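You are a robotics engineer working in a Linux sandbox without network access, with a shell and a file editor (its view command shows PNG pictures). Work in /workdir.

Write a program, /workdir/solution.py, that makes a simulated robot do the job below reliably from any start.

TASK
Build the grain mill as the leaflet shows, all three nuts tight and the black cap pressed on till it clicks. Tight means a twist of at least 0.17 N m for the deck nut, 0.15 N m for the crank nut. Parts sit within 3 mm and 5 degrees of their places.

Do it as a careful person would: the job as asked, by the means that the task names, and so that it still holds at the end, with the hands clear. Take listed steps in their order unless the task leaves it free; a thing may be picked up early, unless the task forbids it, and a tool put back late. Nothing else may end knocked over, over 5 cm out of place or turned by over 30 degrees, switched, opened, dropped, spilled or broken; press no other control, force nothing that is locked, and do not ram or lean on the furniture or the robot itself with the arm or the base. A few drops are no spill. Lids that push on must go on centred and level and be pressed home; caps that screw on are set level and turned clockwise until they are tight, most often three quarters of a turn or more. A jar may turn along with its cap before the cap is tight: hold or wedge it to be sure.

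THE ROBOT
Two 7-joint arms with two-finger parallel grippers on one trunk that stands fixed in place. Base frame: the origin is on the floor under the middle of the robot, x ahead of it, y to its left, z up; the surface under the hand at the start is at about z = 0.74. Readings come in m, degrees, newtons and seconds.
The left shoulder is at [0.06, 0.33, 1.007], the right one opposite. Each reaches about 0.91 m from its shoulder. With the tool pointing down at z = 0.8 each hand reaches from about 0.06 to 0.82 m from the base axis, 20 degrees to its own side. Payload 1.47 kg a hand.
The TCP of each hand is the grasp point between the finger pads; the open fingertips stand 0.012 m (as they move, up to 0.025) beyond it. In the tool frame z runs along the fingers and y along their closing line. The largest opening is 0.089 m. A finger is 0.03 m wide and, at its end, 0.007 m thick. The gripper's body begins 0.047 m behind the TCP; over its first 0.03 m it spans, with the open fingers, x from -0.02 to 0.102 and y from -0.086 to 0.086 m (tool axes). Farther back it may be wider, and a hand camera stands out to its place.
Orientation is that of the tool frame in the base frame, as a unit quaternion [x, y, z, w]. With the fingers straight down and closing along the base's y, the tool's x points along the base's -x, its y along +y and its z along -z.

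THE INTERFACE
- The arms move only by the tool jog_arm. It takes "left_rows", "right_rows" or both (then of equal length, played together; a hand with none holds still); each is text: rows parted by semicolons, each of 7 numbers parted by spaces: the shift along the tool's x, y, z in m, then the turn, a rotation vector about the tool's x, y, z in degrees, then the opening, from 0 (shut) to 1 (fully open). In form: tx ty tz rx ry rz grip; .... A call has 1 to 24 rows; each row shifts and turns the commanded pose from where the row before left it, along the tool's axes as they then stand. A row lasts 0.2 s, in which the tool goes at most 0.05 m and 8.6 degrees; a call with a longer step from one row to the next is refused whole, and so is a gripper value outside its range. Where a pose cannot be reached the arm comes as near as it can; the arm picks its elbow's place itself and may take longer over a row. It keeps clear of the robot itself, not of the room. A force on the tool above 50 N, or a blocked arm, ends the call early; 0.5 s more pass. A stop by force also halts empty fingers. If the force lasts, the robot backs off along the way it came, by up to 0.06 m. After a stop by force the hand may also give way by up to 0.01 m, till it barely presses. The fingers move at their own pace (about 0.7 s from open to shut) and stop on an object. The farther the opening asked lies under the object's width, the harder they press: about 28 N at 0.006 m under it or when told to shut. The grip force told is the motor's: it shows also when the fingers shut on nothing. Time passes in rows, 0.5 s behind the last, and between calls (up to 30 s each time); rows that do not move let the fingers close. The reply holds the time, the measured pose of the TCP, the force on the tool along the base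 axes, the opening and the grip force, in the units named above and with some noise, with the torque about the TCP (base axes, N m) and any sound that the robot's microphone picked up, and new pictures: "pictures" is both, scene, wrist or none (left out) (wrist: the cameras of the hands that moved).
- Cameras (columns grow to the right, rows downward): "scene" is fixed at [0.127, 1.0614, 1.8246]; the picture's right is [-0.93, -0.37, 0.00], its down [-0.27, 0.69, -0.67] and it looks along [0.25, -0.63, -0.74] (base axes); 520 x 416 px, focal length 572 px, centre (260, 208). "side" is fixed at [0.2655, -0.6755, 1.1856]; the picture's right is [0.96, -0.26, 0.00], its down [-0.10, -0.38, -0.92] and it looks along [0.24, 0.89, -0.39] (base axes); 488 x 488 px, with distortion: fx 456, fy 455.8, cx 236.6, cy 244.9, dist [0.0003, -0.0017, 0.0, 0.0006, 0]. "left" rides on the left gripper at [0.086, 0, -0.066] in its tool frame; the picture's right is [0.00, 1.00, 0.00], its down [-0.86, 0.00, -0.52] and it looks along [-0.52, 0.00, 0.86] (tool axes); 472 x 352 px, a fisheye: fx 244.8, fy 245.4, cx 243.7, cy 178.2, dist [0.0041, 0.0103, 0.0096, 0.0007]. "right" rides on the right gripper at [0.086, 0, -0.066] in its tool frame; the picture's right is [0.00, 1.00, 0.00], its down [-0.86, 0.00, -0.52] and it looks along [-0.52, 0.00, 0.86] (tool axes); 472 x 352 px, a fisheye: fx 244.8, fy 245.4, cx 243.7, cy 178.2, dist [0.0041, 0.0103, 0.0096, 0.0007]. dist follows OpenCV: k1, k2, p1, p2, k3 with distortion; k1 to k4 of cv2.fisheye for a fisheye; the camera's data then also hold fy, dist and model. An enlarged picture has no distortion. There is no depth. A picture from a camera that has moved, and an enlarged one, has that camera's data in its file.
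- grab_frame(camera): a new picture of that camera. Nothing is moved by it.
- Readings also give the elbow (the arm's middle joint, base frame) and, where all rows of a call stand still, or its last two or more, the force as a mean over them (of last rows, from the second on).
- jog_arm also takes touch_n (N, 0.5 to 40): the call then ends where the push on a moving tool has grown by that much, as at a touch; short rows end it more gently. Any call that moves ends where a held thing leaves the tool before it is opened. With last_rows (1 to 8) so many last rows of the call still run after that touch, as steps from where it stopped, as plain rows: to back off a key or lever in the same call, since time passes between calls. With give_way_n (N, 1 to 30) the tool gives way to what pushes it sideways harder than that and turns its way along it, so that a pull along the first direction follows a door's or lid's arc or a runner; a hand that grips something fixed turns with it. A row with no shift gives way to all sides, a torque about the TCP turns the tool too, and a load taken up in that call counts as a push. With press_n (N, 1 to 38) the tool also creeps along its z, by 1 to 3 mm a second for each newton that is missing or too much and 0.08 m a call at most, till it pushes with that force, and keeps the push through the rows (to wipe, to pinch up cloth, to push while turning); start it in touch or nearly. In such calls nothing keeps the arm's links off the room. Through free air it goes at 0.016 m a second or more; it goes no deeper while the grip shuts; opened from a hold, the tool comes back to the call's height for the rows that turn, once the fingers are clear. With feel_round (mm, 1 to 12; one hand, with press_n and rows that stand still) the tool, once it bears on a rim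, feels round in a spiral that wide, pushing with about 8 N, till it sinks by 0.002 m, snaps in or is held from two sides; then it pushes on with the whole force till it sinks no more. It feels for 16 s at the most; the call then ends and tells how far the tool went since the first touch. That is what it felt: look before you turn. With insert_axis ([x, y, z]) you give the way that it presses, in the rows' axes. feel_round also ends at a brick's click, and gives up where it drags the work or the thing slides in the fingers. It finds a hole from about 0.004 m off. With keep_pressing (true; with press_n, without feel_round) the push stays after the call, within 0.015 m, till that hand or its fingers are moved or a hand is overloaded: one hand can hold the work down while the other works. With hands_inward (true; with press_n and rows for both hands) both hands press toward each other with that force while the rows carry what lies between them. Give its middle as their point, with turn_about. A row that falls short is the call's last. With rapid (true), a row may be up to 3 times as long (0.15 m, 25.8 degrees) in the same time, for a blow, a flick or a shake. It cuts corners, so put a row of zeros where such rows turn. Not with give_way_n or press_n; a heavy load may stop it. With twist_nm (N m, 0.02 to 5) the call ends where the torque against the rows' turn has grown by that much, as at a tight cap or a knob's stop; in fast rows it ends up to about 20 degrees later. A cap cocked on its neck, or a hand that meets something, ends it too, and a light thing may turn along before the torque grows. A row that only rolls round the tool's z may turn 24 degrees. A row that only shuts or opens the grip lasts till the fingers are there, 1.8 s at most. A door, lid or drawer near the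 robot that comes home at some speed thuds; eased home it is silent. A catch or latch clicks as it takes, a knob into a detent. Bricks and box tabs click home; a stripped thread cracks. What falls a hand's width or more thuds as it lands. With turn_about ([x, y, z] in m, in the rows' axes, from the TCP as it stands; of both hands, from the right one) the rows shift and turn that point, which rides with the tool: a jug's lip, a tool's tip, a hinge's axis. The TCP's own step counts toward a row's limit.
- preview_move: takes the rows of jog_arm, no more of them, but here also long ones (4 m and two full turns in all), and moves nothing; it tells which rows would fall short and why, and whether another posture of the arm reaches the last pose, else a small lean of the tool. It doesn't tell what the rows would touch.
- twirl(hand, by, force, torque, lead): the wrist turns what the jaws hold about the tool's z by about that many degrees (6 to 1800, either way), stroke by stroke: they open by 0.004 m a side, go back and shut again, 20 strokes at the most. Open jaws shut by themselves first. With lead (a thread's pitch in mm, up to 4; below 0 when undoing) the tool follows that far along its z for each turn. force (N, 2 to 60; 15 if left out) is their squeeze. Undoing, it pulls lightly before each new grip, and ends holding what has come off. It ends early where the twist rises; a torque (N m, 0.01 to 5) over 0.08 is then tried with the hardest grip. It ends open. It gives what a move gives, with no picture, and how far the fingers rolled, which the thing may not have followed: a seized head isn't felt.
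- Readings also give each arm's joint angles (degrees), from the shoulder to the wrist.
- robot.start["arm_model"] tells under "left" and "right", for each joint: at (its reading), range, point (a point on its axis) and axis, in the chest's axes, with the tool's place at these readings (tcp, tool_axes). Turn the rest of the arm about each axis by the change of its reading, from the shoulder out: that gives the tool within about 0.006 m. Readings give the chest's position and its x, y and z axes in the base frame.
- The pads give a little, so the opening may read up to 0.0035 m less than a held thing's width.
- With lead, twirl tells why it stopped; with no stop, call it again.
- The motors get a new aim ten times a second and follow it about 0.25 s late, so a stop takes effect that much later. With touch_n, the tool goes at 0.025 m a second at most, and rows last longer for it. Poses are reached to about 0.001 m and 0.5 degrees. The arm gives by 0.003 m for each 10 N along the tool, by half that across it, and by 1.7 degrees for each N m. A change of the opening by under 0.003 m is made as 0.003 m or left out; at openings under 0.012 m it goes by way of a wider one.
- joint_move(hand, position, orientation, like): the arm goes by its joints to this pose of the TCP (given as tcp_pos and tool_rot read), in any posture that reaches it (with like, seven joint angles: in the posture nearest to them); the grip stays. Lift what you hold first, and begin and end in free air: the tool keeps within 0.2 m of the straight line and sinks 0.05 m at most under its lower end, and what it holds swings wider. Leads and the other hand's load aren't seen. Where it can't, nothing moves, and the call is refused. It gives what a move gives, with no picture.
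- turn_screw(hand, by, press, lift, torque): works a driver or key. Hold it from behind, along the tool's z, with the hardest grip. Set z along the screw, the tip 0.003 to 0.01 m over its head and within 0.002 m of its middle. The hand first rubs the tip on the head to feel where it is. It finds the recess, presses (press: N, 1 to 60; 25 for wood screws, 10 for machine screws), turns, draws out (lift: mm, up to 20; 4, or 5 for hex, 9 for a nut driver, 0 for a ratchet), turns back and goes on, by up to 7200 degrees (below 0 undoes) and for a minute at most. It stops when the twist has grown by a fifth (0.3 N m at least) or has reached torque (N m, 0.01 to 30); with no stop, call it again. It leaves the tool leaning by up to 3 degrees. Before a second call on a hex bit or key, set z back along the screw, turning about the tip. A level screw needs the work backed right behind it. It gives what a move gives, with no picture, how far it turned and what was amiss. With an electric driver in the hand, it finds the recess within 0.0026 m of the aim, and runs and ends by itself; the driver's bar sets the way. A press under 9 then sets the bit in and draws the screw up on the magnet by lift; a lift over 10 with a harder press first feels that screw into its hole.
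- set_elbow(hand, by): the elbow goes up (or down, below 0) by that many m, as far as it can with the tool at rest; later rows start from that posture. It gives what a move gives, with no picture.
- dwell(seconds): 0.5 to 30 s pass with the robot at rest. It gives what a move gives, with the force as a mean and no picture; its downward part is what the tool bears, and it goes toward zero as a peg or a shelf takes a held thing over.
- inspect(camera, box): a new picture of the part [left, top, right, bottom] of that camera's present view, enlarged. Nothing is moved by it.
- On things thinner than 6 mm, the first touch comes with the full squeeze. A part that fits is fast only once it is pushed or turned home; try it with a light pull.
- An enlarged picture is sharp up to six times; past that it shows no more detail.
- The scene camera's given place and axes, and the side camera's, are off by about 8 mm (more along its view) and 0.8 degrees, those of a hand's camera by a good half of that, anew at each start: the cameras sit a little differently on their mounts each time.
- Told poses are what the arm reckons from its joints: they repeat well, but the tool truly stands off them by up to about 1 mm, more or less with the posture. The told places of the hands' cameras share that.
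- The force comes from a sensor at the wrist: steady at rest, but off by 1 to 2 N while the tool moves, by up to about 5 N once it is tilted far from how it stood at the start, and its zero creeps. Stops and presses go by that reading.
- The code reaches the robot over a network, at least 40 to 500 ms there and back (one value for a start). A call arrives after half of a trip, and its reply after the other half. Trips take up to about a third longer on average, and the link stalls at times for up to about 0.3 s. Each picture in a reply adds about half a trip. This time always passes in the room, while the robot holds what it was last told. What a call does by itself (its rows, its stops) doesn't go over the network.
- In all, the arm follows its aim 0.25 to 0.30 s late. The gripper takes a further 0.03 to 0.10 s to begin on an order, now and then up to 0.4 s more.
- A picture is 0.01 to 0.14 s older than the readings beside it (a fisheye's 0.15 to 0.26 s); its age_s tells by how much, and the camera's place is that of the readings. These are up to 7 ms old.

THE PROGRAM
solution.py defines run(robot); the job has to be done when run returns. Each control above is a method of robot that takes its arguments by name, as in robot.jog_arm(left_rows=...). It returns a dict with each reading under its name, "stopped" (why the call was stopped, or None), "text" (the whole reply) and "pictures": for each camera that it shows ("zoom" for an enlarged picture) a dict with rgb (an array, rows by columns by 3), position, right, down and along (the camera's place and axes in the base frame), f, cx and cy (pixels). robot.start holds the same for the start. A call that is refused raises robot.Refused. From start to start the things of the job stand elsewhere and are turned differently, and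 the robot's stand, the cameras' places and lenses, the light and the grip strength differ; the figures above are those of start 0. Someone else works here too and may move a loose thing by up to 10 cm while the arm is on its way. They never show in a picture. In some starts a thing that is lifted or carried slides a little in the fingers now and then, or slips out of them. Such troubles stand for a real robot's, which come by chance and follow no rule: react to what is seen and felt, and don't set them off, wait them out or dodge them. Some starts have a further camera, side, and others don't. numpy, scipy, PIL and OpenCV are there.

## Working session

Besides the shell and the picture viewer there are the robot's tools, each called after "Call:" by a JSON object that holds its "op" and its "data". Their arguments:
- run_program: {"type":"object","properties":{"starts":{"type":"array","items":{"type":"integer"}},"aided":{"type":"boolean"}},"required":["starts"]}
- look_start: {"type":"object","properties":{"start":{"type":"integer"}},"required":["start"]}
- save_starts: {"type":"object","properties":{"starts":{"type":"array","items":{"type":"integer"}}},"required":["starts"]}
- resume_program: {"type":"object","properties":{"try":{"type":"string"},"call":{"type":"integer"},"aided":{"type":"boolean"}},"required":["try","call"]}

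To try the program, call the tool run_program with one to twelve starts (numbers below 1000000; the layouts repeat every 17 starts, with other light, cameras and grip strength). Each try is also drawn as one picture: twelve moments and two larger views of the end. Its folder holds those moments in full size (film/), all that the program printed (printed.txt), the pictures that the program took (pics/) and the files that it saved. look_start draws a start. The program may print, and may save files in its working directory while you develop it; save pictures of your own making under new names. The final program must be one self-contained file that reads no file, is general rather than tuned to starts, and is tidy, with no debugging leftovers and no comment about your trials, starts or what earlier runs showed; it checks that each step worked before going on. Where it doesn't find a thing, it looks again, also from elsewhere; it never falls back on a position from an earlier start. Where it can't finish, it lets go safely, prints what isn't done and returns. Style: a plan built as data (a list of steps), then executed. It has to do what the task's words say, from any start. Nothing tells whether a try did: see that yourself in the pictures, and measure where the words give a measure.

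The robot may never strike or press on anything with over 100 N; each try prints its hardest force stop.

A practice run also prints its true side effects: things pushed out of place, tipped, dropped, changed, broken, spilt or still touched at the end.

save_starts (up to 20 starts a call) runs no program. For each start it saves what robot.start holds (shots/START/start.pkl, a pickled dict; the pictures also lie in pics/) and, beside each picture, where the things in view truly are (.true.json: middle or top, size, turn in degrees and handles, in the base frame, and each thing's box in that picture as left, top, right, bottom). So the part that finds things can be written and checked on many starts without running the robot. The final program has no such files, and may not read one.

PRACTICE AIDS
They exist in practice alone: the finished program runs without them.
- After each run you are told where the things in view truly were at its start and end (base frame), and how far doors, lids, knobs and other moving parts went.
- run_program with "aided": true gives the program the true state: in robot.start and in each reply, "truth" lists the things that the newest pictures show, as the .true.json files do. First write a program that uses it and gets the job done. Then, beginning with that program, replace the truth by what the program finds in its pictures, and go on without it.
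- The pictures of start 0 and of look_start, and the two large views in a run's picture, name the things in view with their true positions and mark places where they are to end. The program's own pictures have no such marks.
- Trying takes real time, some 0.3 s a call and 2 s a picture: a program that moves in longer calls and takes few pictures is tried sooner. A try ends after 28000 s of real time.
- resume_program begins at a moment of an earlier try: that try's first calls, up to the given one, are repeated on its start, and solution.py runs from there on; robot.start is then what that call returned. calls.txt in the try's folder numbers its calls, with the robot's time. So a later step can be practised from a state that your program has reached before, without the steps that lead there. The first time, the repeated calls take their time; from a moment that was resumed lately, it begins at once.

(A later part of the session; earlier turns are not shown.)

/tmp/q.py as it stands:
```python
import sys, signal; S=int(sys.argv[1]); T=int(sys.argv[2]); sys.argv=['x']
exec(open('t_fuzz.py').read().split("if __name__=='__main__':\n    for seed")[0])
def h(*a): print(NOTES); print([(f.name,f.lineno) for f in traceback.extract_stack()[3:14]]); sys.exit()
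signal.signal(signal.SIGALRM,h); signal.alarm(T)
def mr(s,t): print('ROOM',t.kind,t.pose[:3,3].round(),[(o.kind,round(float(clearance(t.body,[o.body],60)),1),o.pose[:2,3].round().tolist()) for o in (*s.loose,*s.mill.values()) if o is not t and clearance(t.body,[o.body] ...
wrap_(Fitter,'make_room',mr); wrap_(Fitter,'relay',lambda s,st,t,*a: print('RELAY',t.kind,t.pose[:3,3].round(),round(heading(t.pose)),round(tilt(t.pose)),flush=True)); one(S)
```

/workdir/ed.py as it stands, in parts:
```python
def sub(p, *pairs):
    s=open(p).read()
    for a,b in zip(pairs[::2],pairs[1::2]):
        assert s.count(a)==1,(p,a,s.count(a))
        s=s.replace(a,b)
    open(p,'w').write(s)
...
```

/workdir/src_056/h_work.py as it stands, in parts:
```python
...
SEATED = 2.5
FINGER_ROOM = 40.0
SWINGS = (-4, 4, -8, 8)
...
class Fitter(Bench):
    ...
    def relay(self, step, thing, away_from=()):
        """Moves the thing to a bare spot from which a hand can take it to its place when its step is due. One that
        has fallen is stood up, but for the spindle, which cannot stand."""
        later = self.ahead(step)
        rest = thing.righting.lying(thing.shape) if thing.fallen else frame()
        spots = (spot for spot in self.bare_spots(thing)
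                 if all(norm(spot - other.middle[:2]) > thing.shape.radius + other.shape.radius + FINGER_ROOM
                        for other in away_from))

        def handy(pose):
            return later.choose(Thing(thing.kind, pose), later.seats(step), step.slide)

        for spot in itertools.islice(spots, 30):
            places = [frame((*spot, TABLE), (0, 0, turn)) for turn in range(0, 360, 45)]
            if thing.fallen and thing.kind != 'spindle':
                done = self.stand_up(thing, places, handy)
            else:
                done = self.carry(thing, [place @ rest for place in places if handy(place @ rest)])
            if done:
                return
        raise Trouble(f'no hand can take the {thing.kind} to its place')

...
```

```bash
cd /workdir && (timeout 200 python /tmp/q.py 1000 100 > /tmp/q0.txt 2>&1 & timeout 200 python /tmp/q.py 1001 100 > /tmp/q1.txt 2>&1; wait); cut -c1-260 /tmp/q0.txt /tmp/q1.txt; cat t_dry.py
```

```text
RELAY plain panel [610. 311. 744.] -25 90
RELAY notched panel [592. 182. 744.] 51 90
RELAY drawer [485. 147. 793.] 139 157
ROOM gap ring [532. -73. 750.] [('ring burr', 10.2, [565.0, -124.0]), ('base', 14.6, [598.0, 31.0]), ('notched panel', 37.5, [601.0, -17.0])] [60, 60, 60, 60, 60]
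RELAY ring burr [ 565. -124.  740.] 0 0
ROOM gap ring [532. -73. 750.] [('ring burr', 37.2, [465.0, 0.0]), ('base', 14.6, [598.0, 31.0]), ('notched panel', 37.5, [601.0, -17.0])] [60, 60, 60, 60, 60]
RELAY ring burr [465.   0. 740.] 0 0
ROOM gap ring [532. -73. 750.] [('ring burr', 37.2, [465.0, 0.0]), ('base', 14.6, [598.0, 31.0]), ('notched panel', 37.5, [601.0, -17.0])] [60, 60, 60, 60, 60]
RELAY ring burr [465.   0. 740.] 0 0
ROOM gap ring [532. -73. 750.] [('ring burr', 37.2, [465.0, 0.0]), ('base', 14.6, [598.0, 31.0]), ('notched panel', 37.5, [601.0, -17.0])] [60, 60, 60, 60, 60]
RELAY ring burr [465.   0. 740.] 0 0
ROOM gap ring [532. -73. 750.] [('ring burr', 37.2, [465.0, 0.0]), ('base', 14.6, [598.0, 31.0]), ('notched panel', 37.5, [601.0, -17.0])] [60, 60, 60, 60, 60]
RELAY ring burr [465.   0. 740.] 0 0
ROOM gap ring [532. -73. 750.] [('ring burr', 37.2, [465.0, 0.0]), ('base', 14.6, [598.0, 31.0]), ('notched panel', 37.5, [601.0, -17.0])] [60, 60, 60, 60, 60]
RELAY ring burr [465.   0. 740.] 0 0
ROOM gap ring [532. -73. 750.] [('ring burr', 37.2, [465.0, 0.0]), ('base', 14.6, [598.0, 31.0]), ('notched panel', 37.5, [601.0, -17.0])] [60, 60, 60, 60, 60]
RELAY ring burr [465.   0. 740.] 0 0
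ROOM gap ring [532. -73. 750.] [('ring burr', 37.2, [465.0, 0.0]), ('base', 14.6, [598.0, 31.0]), ('notched panel', 37.5, [601.0, -17.0])] [60, 60, 60, 60, 60]
RELAY ring burr [465.   0. 740.] 0 0
ROOM gap ring [532. -73. 750.] [('ring burr', 37.2, [465.0, 0.0]), ('base', 14.6, [598.0, 31.0]), ('notched panel', 37.5, [601.0, -17.0])] [60, 60, 60, 60, 60]
RELAY ring burr [465.   0. 740.] 0 0
ROOM gap ring [532. -73. 750.] [('ring burr', 37.2, [465.0, 0.0]), ('base', 14.6, [598.0, 31.0]), ('notched panel', 37.5, [601.0, -17.0])] [60, 60, 60, 60, 60]
RELAY ring burr [465.   0. 740.] 0 0
ROOM gap ring [532. -73. 750.] [('ring burr', 37.2, [465.0, 0.0]), ('base', 14.6, [598.0, 31.0]), ('notched panel', 37.5, [601.0, -17.0])] [60, 60, 60, 60, 60]
RELAY ring burr [465.   0. 740.] 0 0
ROOM gap ring [532. -73. 750.] [('ring burr', 37.2, [465.0, 0.0]), ('base', 14.6, [598.0, 31.0]), ('notched panel', 37.5, [601.0, -17.0])] [60, 60, 60, 60, 60]
RELAY ring burr [465.   0. 740.] 0 0
ROOM gap ring [532. -73. 750.] [('ring burr', 37.2, [465.0, 0.0]), ('base', 14.6, [598.0, 31.0]), ('notched panel', 37.5, [601.0, -17.0])] [60, 60, 60, 60, 60]
RELAY ring burr [465.   0. 740.] 0 0
ROOM gap ring [532. -73. 750.] [('ring burr', 37.2, [465.0, 0.0]), ('base', 14.6, [598.0, 31.0]), ('notched panel', 37.5, [601.0, -17.0])] [60, 60, 60, 60, 60]
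RELAY ring burr [465.   0. 740.] 0 0
ROOM gap ring [532. -73. 750.] [('ring burr', 37.2, [465.0, 0.0]), ('base', 14.6, [598.0, 31.0]), ('notched panel', 37.5, [601.0, -17.0])] [60, 60, 60, 60, 60]
RELAY ring burr [465.   0. 740.] 0 0
ROOM gap ring [532. -73. 750.] [('ring burr', 37.2, [465.0, 0.0]), ('base', 14.6, [598.0, 31.0]), ('notched panel', 37.5, [601.0, -17.0])] [60, 60, 60, 60, 60]
RELAY ring burr [465.   0. 740.] 0 0
ROOM gap ring [532. -73. 750.] [('ring burr', 37.2, [465.0, 0.0]), ('base', 14.6, [598.0, 31.0]), ('notched panel', 37.5, [601.0, -17.0])] [60, 60, 60, 60, 60]
RELAY ring burr [465.   0. 740.] 0 0
ROOM gap ring [532. -73. 750.] [('ring burr', 37.2, [465.0, 0.0]), ('base', 14.6, [598.0, 31.0]), ('notched panel', 37.5, [601.0, -17.0])] [60, 60, 60, 60, 60]
RELAY ring burr [465.   0. 740.] 0 0
ROOM gap ring [532. -73. 750.] [('ring burr', 37.2, [465.0, 0.0]), ('base', 14.6, [598.0, 31.0]), ('notched panel', 37.5, [601.0, -17.0])] [60, 60, 60, 60, 60]
RELAY ring burr [465.   0. 740.] 0 0
['FALL plain panel 90', 'relay plain panel', 'FALL notched panel 90', 'FALL notched panel 90', 'relay notched panel', 'FALL drawer 156', 'relay drawer', 'FALL gap ring 90', 'room gap ring', 'relay ring burr', 'room gap ring', 'relay ring burr', 'room gap ring'
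[('fit', 2068), ('place', 2053), ('supply', 1873), ('g', 27), ('g', 27), ('make_room', 1840), ('g', 27), ('g', 27), ('relay', 1828), ('carry', 1792), ('fetch', 1761)]
RELAY notched panel [626. 319. 744.] 143 90
RELAY bridge [638. 273. 751.] -159 90
ROOM spindle [568.  45. 749.] [('sleeve', 14.9, [546.0, 61.0]), ('stand', 2.1, [696.0, 1.0]), ('base', 12.1, [655.0, 133.0]), ('notched panel', 22.2, [652.0, 85.0]), ('drawer', 28.7, [641.0, 134.0]), ('bridge', 35.7, [655.0, 133.0])] [60, 60, 60, 60]
RELAY sleeve [546.  61. 740.] 0 0
ROOM spindle [568.  45. 749.] [('stand', 2.1, [696.0, 1.0]), ('base', 12.1, [655.0, 133.0]), ('notched panel', 22.2, [652.0, 85.0]), ('drawer', 28.7, [641.0, 134.0]), ('bridge', 35.7, [655.0, 133.0])] [60, 60, 60, 60]
ROOM spindle [568.  45. 749.] [('stand', 2.1, [696.0, 1.0]), ('base', 12.1, [655.0, 133.0]), ('notched panel', 22.2, [652.0, 85.0]), ('drawer', 28.7, [641.0, 134.0]), ('bridge', 35.7, [655.0, 133.0])] [60, 60, 60, 60]
ROOM spindle [568.  45. 749.] [('stand', 2.1, [696.0, 1.0]), ('base', 12.1, [655.0, 133.0]), ('notched panel', 22.2, [652.0, 85.0]), ('drawer', 28.7, [641.0, 134.0]), ('bridge', 35.7, [655.0, 133.0])] [60, 60, 60, 60]
ROOM spindle [568.  45. 749.] [('stand', 2.1, [696.0, 1.0]), ('base', 12.1, [655.0, 133.0]), ('notched panel', 22.2, [652.0, 85.0]), ('drawer', 28.7, [641.0, 134.0]), ('bridge', 35.7, [655.0, 133.0])] [60, 60, 60, 60]
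ROOM spindle [568.  45. 749.] [('stand', 2.1, [696.0, 1.0]), ('base', 12.1, [655.0, 133.0]), ('notched panel', 22.2, [652.0, 85.0]), ('drawer', 28.7, [641.0, 134.0]), ('bridge', 35.7, [655.0, 133.0])] [60, 60, 60, 60]
ROOM spindle [568.  45. 749.] [('stand', 2.1, [696.0, 1.0]), ('base', 12.1, [655.0, 133.0]), ('notched panel', 22.2, [652.0, 85.0]), ('drawer', 28.7, [641.0, 134.0]), ('bridge', 35.7, [655.0, 133.0])] [60, 60, 60, 60]
ROOM spindle [568.  45. 749.] [('stand', 2.1, [696.0, 1.0]), ('base', 12.1, [655.0, 133.0]), ('notched panel', 22.2, [652.0, 85.0]), ('drawer', 28.7, [641.0, 134.0]), ('bridge', 35.7, [655.0, 133.0])] [60, 60, 60, 60]
1001 053_start37 False ['FALL notched panel 90', 'relay notched panel', 'FALL bridge 90', 'relay bridge', 'FALL spindle 92', 'room spindle', 'relay sleeve', 'fit the spindle: no hand can get at the spindle'] 21s
"""t_dry.py RUN_start K [seed..]: kinematic dry run of the plan from a dumped state (no pictures)"""
import sys, glob, pickle, time, traceback
exec(''.join(open(f).read() for f in sorted(glob.glob('src/[a-y]_*.py'))))
NOTES=[]
def bench_at(run,k):
    d=pickle.load(open(f'runs/{run}/state_{k}.pkl','rb')); b=Builder.__new__(Builder); b.arms=[]
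    for v in d['arms']:
        a=Arm.__new__(Arm); vars(a).update(v); a.expect=0; a.bench=b; a.dropped=None; b.arms.append(a)
    b.loose=[Thing(*t) for t in d['loose']]; b.mill={n:Thing(*t) for n,t in d['mill'].items()}; b.lost={}; b.phantoms=[]; b.landmark='deck' if 'deck' in b.mill else 'base'
    b.walls=[(Shape([Box(*zip(lo,hi))],pitch=12),p) for lo,hi,p in d['walls']]
    return b
def _go(self,p):
    self.pose=self.aim=p; self.joints=list(self.posture(p)[1])
def follow(self,poses,openings=None,**o):
    openings=openings or [self.opening]*len(poses)
    if o.get('touch_n')==1.5 or (o.get('touch_n',0)>=12 and self.opening==0): self.clicked=True; return 'touch'
    for p,w in zip(poses,openings):
        if self.posture(p)[0]>649: return 'out of reach'
        _go(self,p); self.opening=w; self.width=max(w,self.expect-1.5)
    return 'torque' if 'twist_nm' in o else None
Arm.follow=follow; Arm.rest=lambda s:None; Arm.unwind=_go; Arm.picture=lambda s,*a,**k:None
Fitter.look=lambda s,arm,thing,*a,**k: thing.pose
def wrap_(cls,name,pre=None,post=None):
    f=getattr(cls,name)
    def g(self,*a,**k):
        if pre: pre(self,*a,**k)
        r=f(self,*a,**k)
        if post: post(self,r,*a,**k)
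        return r
    setattr(cls,name,g)
wrap_(Fitter,'grasp',lambda s,t,c,*a: setattr(c.arm,'expect',c.grip.width))
wrap_(Fitter,'release',post=lambda s,r,arm: setattr(arm,'expect',0))
wrap_(Wrench,'stroke',lambda s,*a: setattr(s.arm,'expect',s.grip.width),lambda s,*a: setattr(s.arm,'expect',0))
wrap_(Fitter,'relay',lambda s,step,t,*a: NOTES.append('relay '+t.kind))
wrap_(Fitter,'make_room',lambda s,t: NOTES.append('room '+t.kind))
def _place_post(s,r,step): s.mill[step.name].pose=s.seats(replace(step,turns=s.turns(step)))[0]
def work_in(self,arm,seat,height,*a):
    arm.move(moved(arm.aim,seat[:3,2]*(height-self.offset_from(arm,seat)[2]))); return True
Fitter.work_in=work_in; Fitter.hook_in=lambda *a:None
def bare_spots(self,thing):
    disc=Shape([Cone(0,10,max(thing.shape.radius+12,45))],pitch=5)
    for middle in (0,250,-250):
        self.overview(self.nearer_arm((470,middle)),(470,middle))
        for spot in sorted(itertools.product(range(340,641,25),range(middle-150,middle+151,25)),key=lambda spot:math.hypot(spot[0]-460,spot[1]/2)):
            if all(norm(b.middle[:2]-spot)>disc.radius*.7 for b in self.loose if b is not thing) and clearance((disc,frame((*spot,TABLE))),self.obstacles(but=thing),5)>3: yield spot
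Fitter.bare_spots=bare_spots
def search(self,kind): self.loose.append(self.lost.pop(kind))
Bench.search=search
DRAG=[0]
def fit_edges(shape,pose,*a,**k): return Fit(pose,None,-abs(wrap(heading(pose)-DRAG[0])),0)
def dry(b,first,hook=None,verbose=False):
    for k,task in list(enumerate(PLAN))[first+2:]:
        if task.action is Builder.point_hopper:
            b.mill['hopper'].pose=b.mill['hopper'].pose@spin(z=12); DRAG[0]=heading(b.mill['hopper'].pose)
            def fe(shape,pose,*a,**k): return Fit(pose,None,-abs(wrap(heading(pose)-heading(b.mill['hopper'].pose))),0)
            globals()['fit_edges']=fe
        if hook: hook(b,task)
        for t in range(TRIES):
            try: b.clear_hands(); task.action(b,*task.steps); break
            except Trouble as e:
                NOTES.append(f'{task.name}: {e}')
                if verbose: traceback.print_exc(); return False
        else: return False
    b.clear_hands(); b.withdraw(); return True
if __name__=='__main__':
    for run in sys.argv[2:]:
        NOTES.clear(); t0=time.time(); b=bench_at(run,int(sys.argv[1])); ok=dry(b,int(sys.argv[1]))
        print(run,ok,list(dict.fromkeys(NOTES)),'%.0fs'%(time.time()-t0),flush=True)
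```

```bash
cd /workdir && python - <<'EOF'
from ed import *
sub('src/h_work.py','shape.radius + FINGER_ROOM','shape.radius + 2 * FINGER_ROOM','FINGER_ROOM = 40.0','FINGER_ROOM = 30.0')
EOF
python build.py 20 && python -c "import solution" && rm -f log.txt && rm -rf src_056 && cp -r src src_056
```

```text
(no output)
```

Call:
{"op": "run_program", "data": {"starts": [1,37,30,32,26,23,17,36,24,28,42,46]}}

```text
start 1: the program ran to its end; ended at 1432 s after 881 calls; force stops 0; side effects: none; picture: runs/056_start1/film.png
truly, at the start (base frame, m): mill base middle [0.605, -0.032, 0.798], turned -4.0 degrees; notched side panel middle [0.637, 0.358, 0.783], turned -80.0 degrees; plain back panel middle [0.673, 0.364, 0.783], turned -80.0 degrees; notched side panel middle [0.708, 0.37, 0.783], turned -80.0 degrees; meal drawer middle [0.63, 0.237, 0.776], turned -11.0 degrees; spindle bridge middle [0.407, 0.094, 0.75], turned 137.0 degrees; square spindle middle [0.737, -0.138, 0.806], turned -73.0 degrees; gap ring middle [0.468, -0.053, 0.743], turned 95.0 degrees; cone burr middle [0.365, -0.241, 0.75], turned 157.0 degrees; bearing sleeve middle [0.548, 0.159, 0.765], turned -174.0 degrees; mill deck middle [0.394, 0.248, 0.746], turned 2.0 degrees; ring burr middle [0.62, -0.29, 0.753], turned 9.0 degrees; copper hopper middle [0.748, -0.255, 0.762], turned -180.0 degrees; mill crank middle [0.618, -0.153, 0.766], turned 4.0 degrees; crank grip middle [0.529, -0.164, 0.755], turned 8.0 degrees; deck nut middle [0.689, 0.125, 0.746], turned 89.0 degrees
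truly, at the end (base frame, m): mill base middle [0.605, -0.032, 0.798], turned -4.0 degrees; notched side panel middle [0.557, -0.03, 0.795], turned -94.0 degrees; plain back panel middle [0.609, 0.016, 0.795], turned -4.0 degrees; notched side panel middle [0.653, -0.036, 0.795], turned -94.0 degrees; meal drawer middle [0.604, -0.046, 0.794], turned -4.0 degrees; spindle bridge middle [0.604, -0.033, 0.803], turned 176.0 degrees; square spindle middle [0.605, -0.033, 0.857], turned 177.0 degrees; gap ring middle [0.603, -0.033, 0.82], turned 137.0 degrees; cone burr middle [0.604, -0.033, 0.834], turned 83.0 degrees; bearing sleeve middle [0.605, -0.032, 0.87], turned 89.0 degrees; mill deck middle [0.605, -0.033, 0.839], turned 176.0 degrees; ring burr middle [0.604, -0.032, 0.84], turned 36.0 degrees; copper hopper middle [0.605, -0.032, 0.869], turned 174.0 degrees; mill crank middle [0.64, -0.035, 0.92], turned -5.0 degrees; crank grip middle [0.677, -0.038, 0.921], turned 21.0 degrees; deck nut middle [0.554, -0.077, 0.851], turned 57.0 degrees
fit the hopper: the hopper slipped out of the fingers
fit the sleeve: the sleeve slipped out of the fingers
fit the cap: the cap slipped out of the fingers

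start 37: the program ran to its end; ended at 1394 s after 868 calls; force stops 0; side effects: none; picture: runs/056_start37/film.png
truly, at the start (base frame, m): mill base middle [0.655, 0.133, 0.798], turned -94.0 degrees; notched side panel middle [0.708, 0.46, 0.783], turned -72.0 degrees; plain back panel middle [0.742, 0.471, 0.783], turned -72.0 degrees; notched side panel middle [0.777, 0.482, 0.783], turned -72.0 degrees; meal drawer middle [0.688, 0.285, 0.776], turned -75.0 degrees; spindle bridge middle [0.538, 0.281, 0.75], turned -121.0 degrees; square spindle middle [0.696, 0.001, 0.806], turned -63.0 degrees; gap ring middle [0.508, 0.142, 0.743], turned 164.0 degrees; cone burr middle [0.48, -0.255, 0.75], turned -32.0 degrees; bearing sleeve middle [0.545, 0.062, 0.765], turned -9.0 degrees; mill deck middle [0.546, 0.552, 0.753], turned 29.0 degrees; ring burr middle [0.57, -0.061, 0.753], turned -19.0 degrees; copper hopper middle [0.698, -0.104, 0.762], turned 92.0 degrees; mill crank middle [0.399, -0.017, 0.766], turned 107.0 degrees; crank grip middle [0.484, -0.046, 0.755], turned 38.0 degrees; deck nut middle [0.326, 0.164, 0.746], turned 120.0 degrees
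truly, at the end (base frame, m): mill base middle [0.655, 0.133, 0.798], turned -94.0 degrees; notched side panel middle [0.659, 0.182, 0.795], turned -4.0 degrees; plain back panel middle [0.703, 0.13, 0.795], turned -94.0 degrees; notched side panel middle [0.652, 0.085, 0.795], turned 176.0 degrees; meal drawer middle [0.641, 0.135, 0.794], turned -94.0 degrees; spindle bridge middle [0.656, 0.134, 0.803], turned 86.0 degrees; square spindle middle [0.656, 0.132, 0.857], turned -7.0 degrees; gap ring middle [0.656, 0.134, 0.82], turned -50.0 degrees; cone burr middle [0.656, 0.133, 0.834], turned 86.0 degrees; bearing sleeve middle [0.657, 0.132, 0.87], turned -30.0 degrees; mill deck middle [0.656, 0.133, 0.839], turned -94.0 degrees; ring burr middle [0.657, 0.132, 0.84], turned 7.0 degrees; copper hopper middle [0.657, 0.132, 0.869], turned 86.0 degrees; mill crank middle [0.656, 0.094, 0.919], turned -92.0 degrees; crank grip middle [0.655, 0.058, 0.919], turned 63.0 degrees; deck nut middle [0.61, 0.185, 0.851], turned 1.0 degrees

start 30: the program ran to its end; ended at 1364 s after 819 calls; force stops 0; side effects: none; picture: runs/056_start30/film.png
truly, at the start (base frame, m): mill base middle [0.663, 0.154, 0.798], turned -89.0 degrees; notched side panel middle [0.732, 0.444, 0.783], turned -97.0 degrees; plain back panel middle [0.767, 0.44, 0.783], turned -97.0 degrees; notched side panel middle [0.803, 0.436, 0.783], turned -97.0 degrees; meal drawer middle [0.631, 0.331, 0.776], turned -39.0 degrees; spindle bridge middle [0.812, 0.562, 0.75], turned -116.0 degrees; square spindle middle [0.636, -0.046, 0.806], turned -93.0 degrees; gap ring middle [0.445, -0.081, 0.743], turned -5.0 degrees; cone burr middle [0.56, -0.121, 0.75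], turned -113.0 degrees; bearing sleeve middle [0.501, 0.024, 0.765], turned 171.0 degrees; mill deck middle [0.483, 0.571, 0.752], turned -134.0 degrees; ring burr middle [0.557, -0.192, 0.753], turned 6.0 degrees; copper hopper middle [0.778, -0.155, 0.762], turned -115.0 degrees; mill crank middle [0.382, -0.122, 0.766], turned -104.0 degrees; crank grip middle [0.473, 0.34, 0.755], turned -78.0 degrees; deck nut middle [0.545, 0.181, 0.746], turned -102.0 degrees
truly, at the end (base frame, m): mill base middle [0.663, 0.154, 0.798], turned -89.0 degrees; notched side panel middle [0.663, 0.202, 0.795], turned -179.0 degrees; plain back panel middle [0.711, 0.155, 0.795], turned 91.0 degrees; notched side panel middle [0.664, 0.106, 0.795], turned -179.0 degrees; meal drawer middle [0.65, 0.152, 0.794], turned -89.0 degrees; spindle bridge middle [0.664, 0.155, 0.803], turned 91.0 degrees; square spindle middle [0.664, 0.153, 0.857], turned -92.0 degrees; gap ring middle [0.665, 0.154, 0.82], turned -112.0 degrees; cone burr middle [0.664, 0.154, 0.834], turned -92.0 degrees; bearing sleeve middle [0.664, 0.152, 0.87], turned -172.0 degrees; mill deck middle [0.664, 0.153, 0.839], turned 91.0 degrees; ring burr middle [0.664, 0.153, 0.84], turned -23.0 degrees; copper hopper middle [0.664, 0.152, 0.869], turned -91.0 degrees; mill crank middle [0.666, 0.116, 0.919], turned -89.0 degrees; crank grip middle [0.666, 0.078, 0.919], turned -99.0 degrees; deck nut middle [0.712, 0.107, 0.851], turned -174.0 degrees

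start 32: the program ran to its end; ended at 1700 s after 847 calls; force stops 0; side effects: none; picture: runs/056_start32/film.png
truly, at the start (base frame, m): mill base middle [0.646, 0.096, 0.798], turned -90.0 degrees; notched side panel middle [0.711, 0.441, 0.783], turned -123.0 degrees; plain back panel middle [0.742, 0.421, 0.783], turned -123.0 degrees; notched side panel middle [0.772, 0.401, 0.783], turned -123.0 degrees; meal drawer middle [0.718, 0.286, 0.776], turned -2.0 degrees; spindle bridge middle [0.544, 0.257, 0.75], turned -84.0 degrees; square spindle middle [0.771, 0.022, 0.806], turned -89.0 degrees; gap ring middle [0.753, 0.182, 0.743], turned -85.0 degrees; cone burr middle [0.515, -0.163, 0.75], turned 94.0 degrees; bearing sleeve middle [0.714, -0.024, 0.765], turned -12.0 degrees; mill deck middle [0.524, 0.415, 0.756], turned 143.0 degrees; ring burr middle [0.44, 0.008, 0.753], turned 97.0 degrees; copper hopper middle [0.78, -0.165, 0.762], turned 24.0 degrees; mill crank middle [0.407, -0.188, 0.766], turned -15.0 degrees; crank grip middle [0.538, -0.009, 0.755], turned 3.0 degrees; deck nut middle [0.499, 0.145, 0.746], turned -88.0 degrees
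truly, at the end (base frame, m): mill base middle [0.646, 0.096, 0.798], turned -90.0 degrees; notched side panel middle [0.646, 0.144, 0.795], turned -180.0 degrees; plain back panel middle [0.694, 0.096, 0.795], turned 90.0 degrees; notched side panel middle [0.646, 0.048, 0.795], turned -180.0 degrees; meal drawer middle [0.633, 0.095, 0.794], turned -90.0 degrees; spindle bridge middle [0.646, 0.097, 0.803], turned -90.0 degrees; square spindle middle [0.646, 0.094, 0.857], turned -92.0 degrees; gap ring middle [0.646, 0.095, 0.82], turned -83.0 degrees; cone burr middle [0.647, 0.096, 0.834], turned 178.0 degrees; bearing sleeve middle [0.646, 0.094, 0.87], turned -18.0 degrees; mill deck middle [0.645, 0.095, 0.839], turned -90.0 degrees; ring burr middle [0.646, 0.095, 0.84], turned 128.0 degrees; copper hopper middle [0.646, 0.094, 0.869], turned 89.0 degrees; mill crank middle [0.647, 0.057, 0.919], turned -90.0 degrees; crank grip middle [0.647, 0.02, 0.918], turned -40.0 degrees; deck nut middle [0.694, 0.048, 0.851], turned -10.0 degrees
fit the spindle: the spindle is not all the way down

start 26: the program ran to its end; ended at 1356 s after 828 calls; force stops 0; side effects: none; picture: runs/056_start26/film.png
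truly, at the start (base frame, m): mill base middle [0.625, 0.041, 0.798], turned -91.0 degrees; notched side panel middle [0.733, 0.34, 0.783], turned -75.0 degrees; plain back panel middle [0.768, 0.35, 0.783], turned -75.0 degrees; notched side panel middle [0.802, 0.359, 0.783], turned -75.0 degrees; meal drawer middle [0.683, 0.21, 0.776], turned -27.0 degrees; spindle bridge middle [0.492, 0.047, 0.75], turned -87.0 degrees; square spindle middle [0.725, -0.092, 0.806], turned -90.0 degrees; gap ring middle [0.513, -0.086, 0.743], turned -175.0 degrees; cone burr middle [0.536, -0.178, 0.75], turned -62.0 degrees; bearing sleeve middle [0.424, 0.021, 0.765], turned -30.0 degrees; mill deck middle [0.562, 0.416, 0.757], turned 27.0 degrees; ring burr middle [0.587, -0.302, 0.753], turned 175.0 degrees; copper hopper middle [0.745, -0.279, 0.762], turned 174.0 degrees; mill crank middle [0.358, -0.228, 0.766], turned 11.0 degrees; crank grip middle [0.655, -0.122, 0.755], turned 171.0 degrees; deck nut middle [0.507, 0.15, 0.746], turned 28.0 degrees
truly, at the end (base frame, m): mill base middle [0.625, 0.041, 0.798], turned -91.0 degrees; notched side panel middle [0.626, 0.09, 0.795], turned -1.0 degrees; plain back panel middle [0.674, 0.04, 0.795], turned -91.0 degrees; notched side panel middle [0.624, -0.007, 0.795], turned 179.0 degrees; meal drawer middle [0.613, 0.04, 0.794], turned -91.0 degrees; spindle bridge middle [0.625, 0.042, 0.803], turned -91.0 degrees; square spindle middle [0.625, 0.04, 0.857], turned -90.0 degrees; gap ring middle [0.626, 0.041, 0.82], turned 63.0 degrees; cone burr middle [0.625, 0.042, 0.834], turned -90.0 degrees; bearing sleeve middle [0.625, 0.041, 0.87], turned -18.0 degrees; mill deck middle [0.625, 0.042, 0.839],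 turned 89.0 degrees; ring burr middle [0.625, 0.041, 0.84], turned -156.0 degrees; copper hopper middle [0.625, 0.041, 0.869], turned -91.0 degrees; mill crank middle [0.624, 0.003, 0.919], turned -91.0 degrees; crank grip middle [0.624, -0.034, 0.919], turned -176.0 degrees; deck nut middle [0.578, 0.09, 0.851], turned -5.0 degrees

start 23: the program ran to its end; ended at 1470 s after 817 calls; force stops 0; side effects: none; picture: runs/056_start23/film.png
truly, at the start (base frame, m): mill base middle [0.608, 0.058, 0.798], turned -92.0 degrees; notched side panel middle [0.68, 0.424, 0.783], turned -81.0 degrees; plain back panel middle [0.716, 0.429, 0.783], turned -81.0 degrees; notched side panel middle [0.752, 0.434, 0.783], turned -81.0 degrees; meal drawer middle [0.71, 0.275, 0.776], turned -177.0 degrees; spindle bridge middle [0.418, 0.435, 0.75], turned 74.0 degrees; square spindle middle [0.64, -0.089, 0.806], turned -117.0 degrees; gap ring middle [0.619, 0.176, 0.743], turned 83.0 degrees; cone burr middle [0.535, 0.228, 0.75], turned -51.0 degrees; bearing sleeve middle [0.475, -0.004, 0.765], turned 23.0 degrees; mill deck middle [0.555, 0.417, 0.758], turned 101.0 degrees; ring burr middle [0.453, 0.09, 0.753], turned 57.0 degrees; copper hopper middle [0.664, -0.23, 0.762], turned 129.0 degrees; mill crank middle [0.448, -0.288, 0.766], turned 38.0 degrees; crank grip middle [0.411, -0.154, 0.755], turned -2.0 degrees; deck nut middle [0.416, 0.197, 0.746], turned -73.0 degrees
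truly, at the end (base frame, m): mill base middle [0.608, 0.058, 0.798], turned -92.0 degrees; notched side panel middle [0.61, 0.107, 0.795], turned -2.0 degrees; plain back panel middle [0.657, 0.056, 0.795], turned -92.0 degrees; notched side panel middle [0.607, 0.011, 0.795], turned -2.0 degrees; meal drawer middle [0.594, 0.059, 0.794], turned -92.0 degrees; spindle bridge middle [0.609, 0.059, 0.803], turned -92.0 degrees; square spindle middle [0.609, 0.057, 0.857], turned 177.0 degrees; gap ring middle [0.608, 0.059, 0.82], turned -157.0 degrees; cone burr middle [0.609, 0.058, 0.834], turned -4.0 degrees; bearing sleeve middle [0.609, 0.057, 0.87], turned 43.0 degrees; mill deck middle [0.609, 0.058, 0.839], turned 88.0 degrees; ring burr middle [0.609, 0.057, 0.84], turned 71.0 degrees; copper hopper middle [0.609, 0.057, 0.869], turned -92.0 degrees; mill crank middle [0.608, 0.019, 0.919], turned -93.0 degrees; crank grip middle [0.606, -0.017, 0.918], turned -11.0 degrees; deck nut middle [0.655, 0.009, 0.851], turned -110.0 degrees

start 17: the program ran to its end; ended at 1520 s after 828 calls; force stops 0; side effects: none; picture: runs/056_start17/film.png
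truly, at the start (base frame, m): mill base middle [0.616, 0.151, 0.798], turned -87.0 degrees; notched side panel middle [0.671, 0.506, 0.783], turned -103.0 degrees; plain back panel middle [0.706, 0.497, 0.783], turned -103.0 degrees; notched side panel middle [0.741, 0.489, 0.783], turned -103.0 degrees; meal drawer middle [0.607, 0.352, 0.776], turned -90.0 degrees; spindle bridge middle [0.431, 0.245, 0.75], turned 53.0 degrees; square spindle middle [0.666, 0.027, 0.806], turned -73.0 degrees; gap ring middle [0.563, -0.106, 0.743], turned 7.0 degrees; cone burr middle [0.431, -0.184, 0.75], turned 45.0 degrees; bearing sleeve middle [0.658, -0.203, 0.765], turned -119.0 degrees; mill deck middle [0.482, 0.528, 0.754], turned 148.0 degrees; ring burr middle [0.575, 0.008, 0.753], turned 25.0 degrees; copper hopper middle [0.702, -0.088, 0.762], turned -90.0 degrees; mill crank middle [0.558, -0.166, 0.766], turned 24.0 degrees; crank grip middle [0.462, -0.007, 0.755], turned -6.0 degrees; deck nut middle [0.506, 0.171, 0.746], turned -40.0 degrees
truly, at the end (base frame, m): mill base middle [0.616, 0.151, 0.798], turned -87.0 degrees; notched side panel middle [0.614, 0.199, 0.795], turned -177.0 degrees; plain back panel middle [0.664, 0.153, 0.795], turned 92.0 degrees; notched side panel middle [0.619, 0.103, 0.795], turned -177.0 degrees; meal drawer middle [0.603, 0.15, 0.794], turned -87.0 degrees; spindle bridge middle [0.617, 0.152, 0.803], turned -87.0 degrees; square spindle middle [0.617, 0.15, 0.857], turned -87.0 degrees; gap ring middle [0.617, 0.152, 0.82], turned 161.0 degrees; cone burr middle [0.617, 0.151, 0.834], turned 92.0 degrees; bearing sleeve middle [0.616, 0.15, 0.87], turned -31.0 degrees; mill deck middle [0.615, 0.151, 0.839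], turned -87.0 degrees; ring burr middle [0.616, 0.151, 0.84], turned 45.0 degrees; copper hopper middle [0.616, 0.15, 0.869], turned -89.0 degrees; mill crank middle [0.618, 0.114, 0.92], turned -87.0 degrees; crank grip middle [0.62, 0.077, 0.92], turned 11.0 degrees; deck nut middle [0.666, 0.105, 0.851], turned -170.0 degrees

start 36: the program ran to its end; ended at 901 s after 529 calls; force stops 0; side effects: none; picture: runs/056_start36/film.png
truly, at the start (base frame, m): mill base middle [0.609, -0.057, 0.798], turned -86.0 degrees; notched side panel middle [0.732, 0.278, 0.783], turned -116.0 degrees; plain back panel middle [0.765, 0.263, 0.783], turned -116.0 degrees; notched side panel middle [0.797, 0.247, 0.783], turned -116.0 degrees; meal drawer middle [0.395, 0.013, 0.776], turned -169.0 degrees; spindle bridge middle [0.595, 0.119, 0.75], turned 151.0 degrees; square spindle middle [0.678, -0.193, 0.806], turned -80.0 degrees; gap ring middle [0.574, -0.343, 0.743], turned 102.0 degrees; cone burr middle [0.378, -0.108, 0.75], turned 161.0 degrees; bearing sleeve middle [0.33, -0.082, 0.765], turned 2.0 degrees; mill deck middle [0.422, 0.201, 0.754], turned 31.0 degrees; ring burr middle [0.476, -0.166, 0.753], turned -96.0 degrees; copper hopper middle [0.677, -0.305, 0.762], turned -163.0 degrees; mill crank middle [0.546, -0.261, 0.766], turned 73.0 degrees; crank grip middle [0.574, -0.46, 0.755], turned 59.0 degrees; deck nut middle [0.541, -0.183, 0.746], turned 67.0 degrees
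truly, at the end (base frame, m): mill base middle [0.609, -0.057, 0.798], turned -86.0 degrees; notched side panel middle [0.606, -0.008, 0.795], turned -176.0 degrees; plain back panel middle [0.657, -0.054, 0.795], turned 94.0 degrees; notched side panel middle [0.613, -0.105, 0.795], turned -176.0 degrees; meal drawer middle [0.596, -0.057, 0.794], turned -86.0 degrees; spindle bridge middle [0.61, -0.056, 0.803], turned 94.0 degrees; square spindle middle [0.61, -0.056, 0.857], turned -83.0 degrees; gap ring middle [0.61, -0.056, 0.82], turned 104.0 degrees; cone burr middle [0.61, -0.056, 0.834], turned 96.0 degrees; bearing sleeve middle [0.33, -0.082, 0.765], turned 2.0 degrees; mill deck middle [0.609, -0.058, 0.839], turned -86.0 degrees; ring burr middle [0.569, -0.168, 0.76], turned -83.0 degrees; copper hopper middle [0.677, -0.305, 0.762], turned -163.0 degrees; mill crank middle [0.49, 0.025, 0.766], turned 45.0 degrees; crank grip middle [0.574, -0.46, 0.755], turned 59.0 degrees; deck nut middle [0.56, -0.189, 0.746], turned 61.0 degrees
fit the ring burr: the ring burr slipped out of the fingers
fit the ring burr: the ring burr is no longer where it was
fit the ring burr: the ring burr is no longer where it was
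fit the ring burr: the ring burr is no longer where it was
fit the ring burr: the deck nut is no longer where it was
fit the ring burr: no hand can get at the ring burr
fit the ring burr: the ring burr is no longer where it was
FAILED AssertionError('gave up')

start 24: the program ran to its end; ended at 1369 s after 847 calls; force stops 0; side effects: none; picture: runs/056_start24/film.png
truly, at the start (base frame, m): mill base middle [0.59, 0.062, 0.798], turned -5.0 degrees; notched side panel middle [0.707, 0.355, 0.783], turned -64.0 degrees; plain back panel middle [0.74, 0.371, 0.783], turned -64.0 degrees; notched side panel middle [0.772, 0.387, 0.783], turned -64.0 degrees; meal drawer middle [0.631, 0.258, 0.776], turned -91.0 degrees; spindle bridge middle [0.368, 0.135, 0.75], turned -51.0 degrees; square spindle middle [0.725, -0.098, 0.806], turned -105.0 degrees; gap ring middle [0.657, -0.106, 0.743], turned 150.0 degrees; cone burr middle [0.594, -0.264, 0.75], turned 39.0 degrees; bearing sleeve middle [0.576, -0.075, 0.765], turned 151.0 degrees; mill deck middle [0.467, 0.353, 0.758], turned 84.0 degrees; ring burr middle [0.39, 0.015, 0.753], turned 142.0 degrees; copper hopper middle [0.687, -0.23, 0.762], turned 91.0 degrees; mill crank middle [0.562, -0.124, 0.766], turned -169.0 degrees; crank grip middle [0.728, -0.037, 0.755], turned -75.0 degrees; deck nut middle [0.453, 0.117, 0.746], turned 11.0 degrees
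truly, at the end (base frame, m): mill base middle [0.589, 0.063, 0.798], turned -5.0 degrees; notched side panel middle [0.541, 0.067, 0.795], turned -95.0 degrees; plain back panel middle [0.594, 0.111, 0.795], turned -5.0 degrees; notched side panel middle [0.637, 0.058, 0.795], turned -95.0 degrees; meal drawer middle [0.588, 0.049, 0.794], turned -5.0 degrees; spindle bridge middle [0.59, 0.063, 0.803], turned -5.0 degrees; square spindle middle [0.591, 0.062, 0.857], turned -9.0 degrees; gap ring middle [0.59, 0.062, 0.82], turned -103.0 degrees; cone burr middle [0.59, 0.062, 0.834], turned 171.0 degrees; bearing sleeve middle [0.59, 0.062, 0.87], turned -129.0 degrees; mill deck middle [0.589, 0.063, 0.839], turned -5.0 degrees; ring burr middle [0.59, 0.062, 0.84], turned 140.0 degrees; copper hopper middle [0.59, 0.062, 0.869], turned 177.0 degrees; mill crank middle [0.627, 0.059, 0.92], turned -4.0 degrees; crank grip middle [0.663, 0.056, 0.92], turned -5.0 degrees; deck nut middle [0.538, 0.019, 0.851], turned 21.0 degrees
fit the cone burr: the cone burr is no longer where it was

start 28: the program ran to its end; ended at 1777 s after 895 calls; force stops 0; side effects: none; picture: runs/056_start28/film.png
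truly, at the start (base frame, m): mill base middle [0.629, 0.124, 0.798], turned -179.0 degrees; notched side panel middle [0.704, 0.435, 0.783], turned -88.0 degrees; plain back panel middle [0.74, 0.436, 0.783], turned -88.0 degrees; notched side panel middle [0.776, 0.437, 0.783], turned -88.0 degrees; meal drawer middle [0.623, 0.272, 0.776], turned -72.0 degrees; spindle bridge middle [0.411, 0.247, 0.75], turned 178.0 degrees; square spindle middle [0.624, 0.004, 0.806], turned -82.0 degrees; gap ring middle [0.426, 0.134, 0.743], turned -77.0 degrees; cone burr middle [0.49, 0.193, 0.75], turned 97.0 degrees; bearing sleeve middle [0.471, 0.103, 0.765], turned -103.0 degrees; mill deck middle [0.562, 0.448, 0.758], turned -123.0 degrees; ring burr middle [0.474, 0.038, 0.753], turned -108.0 degrees; copper hopper middle [0.528, -0.12, 0.762], turned -20.0 degrees; mill crank middle [0.538, -0.282, 0.766], turned 39.0 degrees; crank grip middle [0.667, -0.14, 0.755], turned 21.0 degrees; deck nut middle [0.377, 0.19, 0.746], turned 83.0 degrees
truly, at the end (base frame, m): mill base middle [0.629, 0.124, 0.798], turned -179.0 degrees; notched side panel middle [0.678, 0.125, 0.795], turned 91.0 degrees; plain back panel middle [0.63, 0.076, 0.795], turned -179.0 degrees; notched side panel middle [0.581, 0.123, 0.795], turned -89.0 degrees; meal drawer middle [0.63, 0.138, 0.794], turned -179.0 degrees; spindle bridge middle [0.63, 0.125, 0.803], turned -179.0 degrees; square spindle middle [0.629, 0.123, 0.857], turned -180.0 degrees; gap ring middle [0.63, 0.124, 0.82], turned -19.0 degrees; cone burr middle [0.63, 0.124, 0.834], turned 1.0 degrees; bearing sleeve middle [0.629, 0.123, 0.87], turned 167.0 degrees; mill deck middle [0.628, 0.123, 0.839],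 turned 1.0 degrees; ring burr middle [0.629, 0.123, 0.84], turned -92.0 degrees; copper hopper middle [0.629, 0.123, 0.869], turned 2.0 degrees; mill crank middle [0.593, 0.12, 0.92], turned -179.0 degrees; crank grip middle [0.555, 0.119, 0.92], turned -54.0 degrees; deck nut middle [0.582, 0.075, 0.851], turned 71.0 degrees
fit the hopper: the hopper slipped out of the fingers

start 42: the program ran to its end; ended at 1373 s after 837 calls; force stops 0; side effects: none; picture: runs/056_start42/film.png
truly, at the start (base frame, m): mill base middle [0.599, 0.032, 0.798], turned -87.0 degrees; notched side panel middle [0.671, 0.361, 0.783], turned -80.0 degrees; plain back panel middle [0.707, 0.368, 0.783], turned -80.0 degrees; notched side panel middle [0.742, 0.374, 0.783], turned -80.0 degrees; meal drawer middle [0.417, 0.117, 0.776], turned 58.0 degrees; spindle bridge middle [0.383, -0.078, 0.75], turned 112.0 degrees; square spindle middle [0.72, -0.102, 0.806], turned -69.0 degrees; gap ring middle [0.487, -0.017, 0.743], turned -125.0 degrees; cone burr middle [0.395, -0.23, 0.75], turned -101.0 degrees; bearing sleeve middle [0.717, -0.001, 0.765], turned -76.0 degrees; mill deck middle [0.427, 0.274, 0.753], turned -172.0 degrees; ring burr middle [0.566, -0.125, 0.753], turned -120.0 degrees; copper hopper middle [0.699, -0.229, 0.762], turned 80.0 degrees; mill crank middle [0.529, -0.299, 0.766], turned -104.0 degrees; crank grip middle [0.482, -0.161, 0.755], turned 54.0 degrees; deck nut middle [0.702, 0.205, 0.746], turned 116.0 degrees
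truly, at the end (base frame, m): mill base middle [0.599, 0.032, 0.798], turned -87.0 degrees; notched side panel middle [0.596, 0.08, 0.795], turned 3.0 degrees; plain back panel middle [0.647, 0.033, 0.795], turned -87.0 degrees; notched side panel middle [0.601, -0.016, 0.795], turned 3.0 degrees; meal drawer middle [0.586, 0.03, 0.794], turned -87.0 degrees; spindle bridge middle [0.599, 0.033, 0.803], turned 93.0 degrees; square spindle middle [0.598, 0.031, 0.857], turned -87.0 degrees; gap ring middle [0.599, 0.032, 0.82], turned 14.0 degrees; cone burr middle [0.598, 0.032, 0.834], turned -86.0 degrees; bearing sleeve middle [0.598, 0.03, 0.87], turned -77.0 degrees; mill deck middle [0.598, 0.031, 0.839], turned 93.0 degrees; ring burr middle [0.598, 0.03, 0.84], turned -103.0 degrees; copper hopper middle [0.598, 0.03, 0.869], turned 94.0 degrees; mill crank middle [0.601, -0.006, 0.919], turned -86.0 degrees; crank grip middle [0.603, -0.043, 0.919], turned 69.0 degrees; deck nut middle [0.548, 0.077, 0.851], turned 101.0 degrees

start 46: the program ran to its end; ended at 588 s after 288 calls; force stops 0; side effects: none; picture: runs/056_start46/film.png
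truly, at the start (base frame, m): mill base middle [0.621, 0.039, 0.798], turned -85.0 degrees; notched side panel middle [0.658, 0.362, 0.783], turned -106.0 degrees; plain back panel middle [0.692, 0.353, 0.783], turned -106.0 degrees; notched side panel middle [0.727, 0.343, 0.783], turned -106.0 degrees; meal drawer middle [0.667, 0.206, 0.776], turned 30.0 degrees; spindle bridge middle [0.529, 0.222, 0.75], turned -78.0 degrees; square spindle middle [0.668, -0.115, 0.806], turned -85.0 degrees; gap ring middle [0.737, -0.041, 0.743], turned 50.0 degrees; cone burr middle [0.428, -0.295, 0.75], turned -165.0 degrees; bearing sleeve middle [0.507, -0.157, 0.765], turned -75.0 degrees; mill deck middle [0.41, 0.223, 0.746], turned -88.0 degrees; ring burr middle [0.532, -0.224, 0.753], turned 143.0 degrees; copper hopper middle [0.684, -0.249, 0.762], turned 107.0 degrees; mill crank middle [0.391, 0.046, 0.766], turned -34.0 degrees; crank grip middle [0.474, -0.026, 0.755], turned 93.0 degrees; deck nut middle [0.477, 0.128, 0.746], turned 144.0 degrees
truly, at the end (base frame, m): mill base middle [0.621, 0.039, 0.798], turned -85.0 degrees; notched side panel middle [0.658, 0.362, 0.783], turned -106.0 degrees; plain back panel middle [0.666, 0.049, 0.849], turned 125.0 degrees; notched side panel middle [0.727, 0.343, 0.783], turned -106.0 degrees; meal drawer middle [0.667, 0.206, 0.776], turned 30.0 degrees; spindle bridge middle [0.529, 0.222, 0.75], turned -78.0 degrees; square spindle middle [0.668, -0.115, 0.806], turned -85.0 degrees; gap ring middle [0.737, -0.041, 0.743], turned 50.0 degrees; cone burr middle [0.428, -0.295, 0.75], turned -165.0 degrees; bearing sleeve middle [0.507, -0.157, 0.765], turned -75.0 degrees; mill deck middle [0.365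, -0.05, 0.746], turned -135.0 degrees; ring burr middle [0.532, -0.224, 0.753], turned 143.0 degrees; copper hopper middle [0.684, -0.249, 0.762], turned 107.0 degrees; mill crank middle [0.391, 0.046, 0.766], turned -34.0 degrees; crank grip middle [0.474, -0.026, 0.755], turned 93.0 degrees; deck nut middle [0.477, 0.128, 0.746], turned 144.0 degrees
fit the back panel: the plain panel slipped out of the fingers
fit the back panel: no hand can get at the plain panel
fit the back panel: the plain panel is no longer where it was
fit the back panel: the fingers missed the plain panel
fit the back panel: the fingers missed the plain panel
fit the back panel: the plain panel is no longer where it was
fit the back panel: the plain panel is no longer where it was
FAILED AssertionError('gave up')
```

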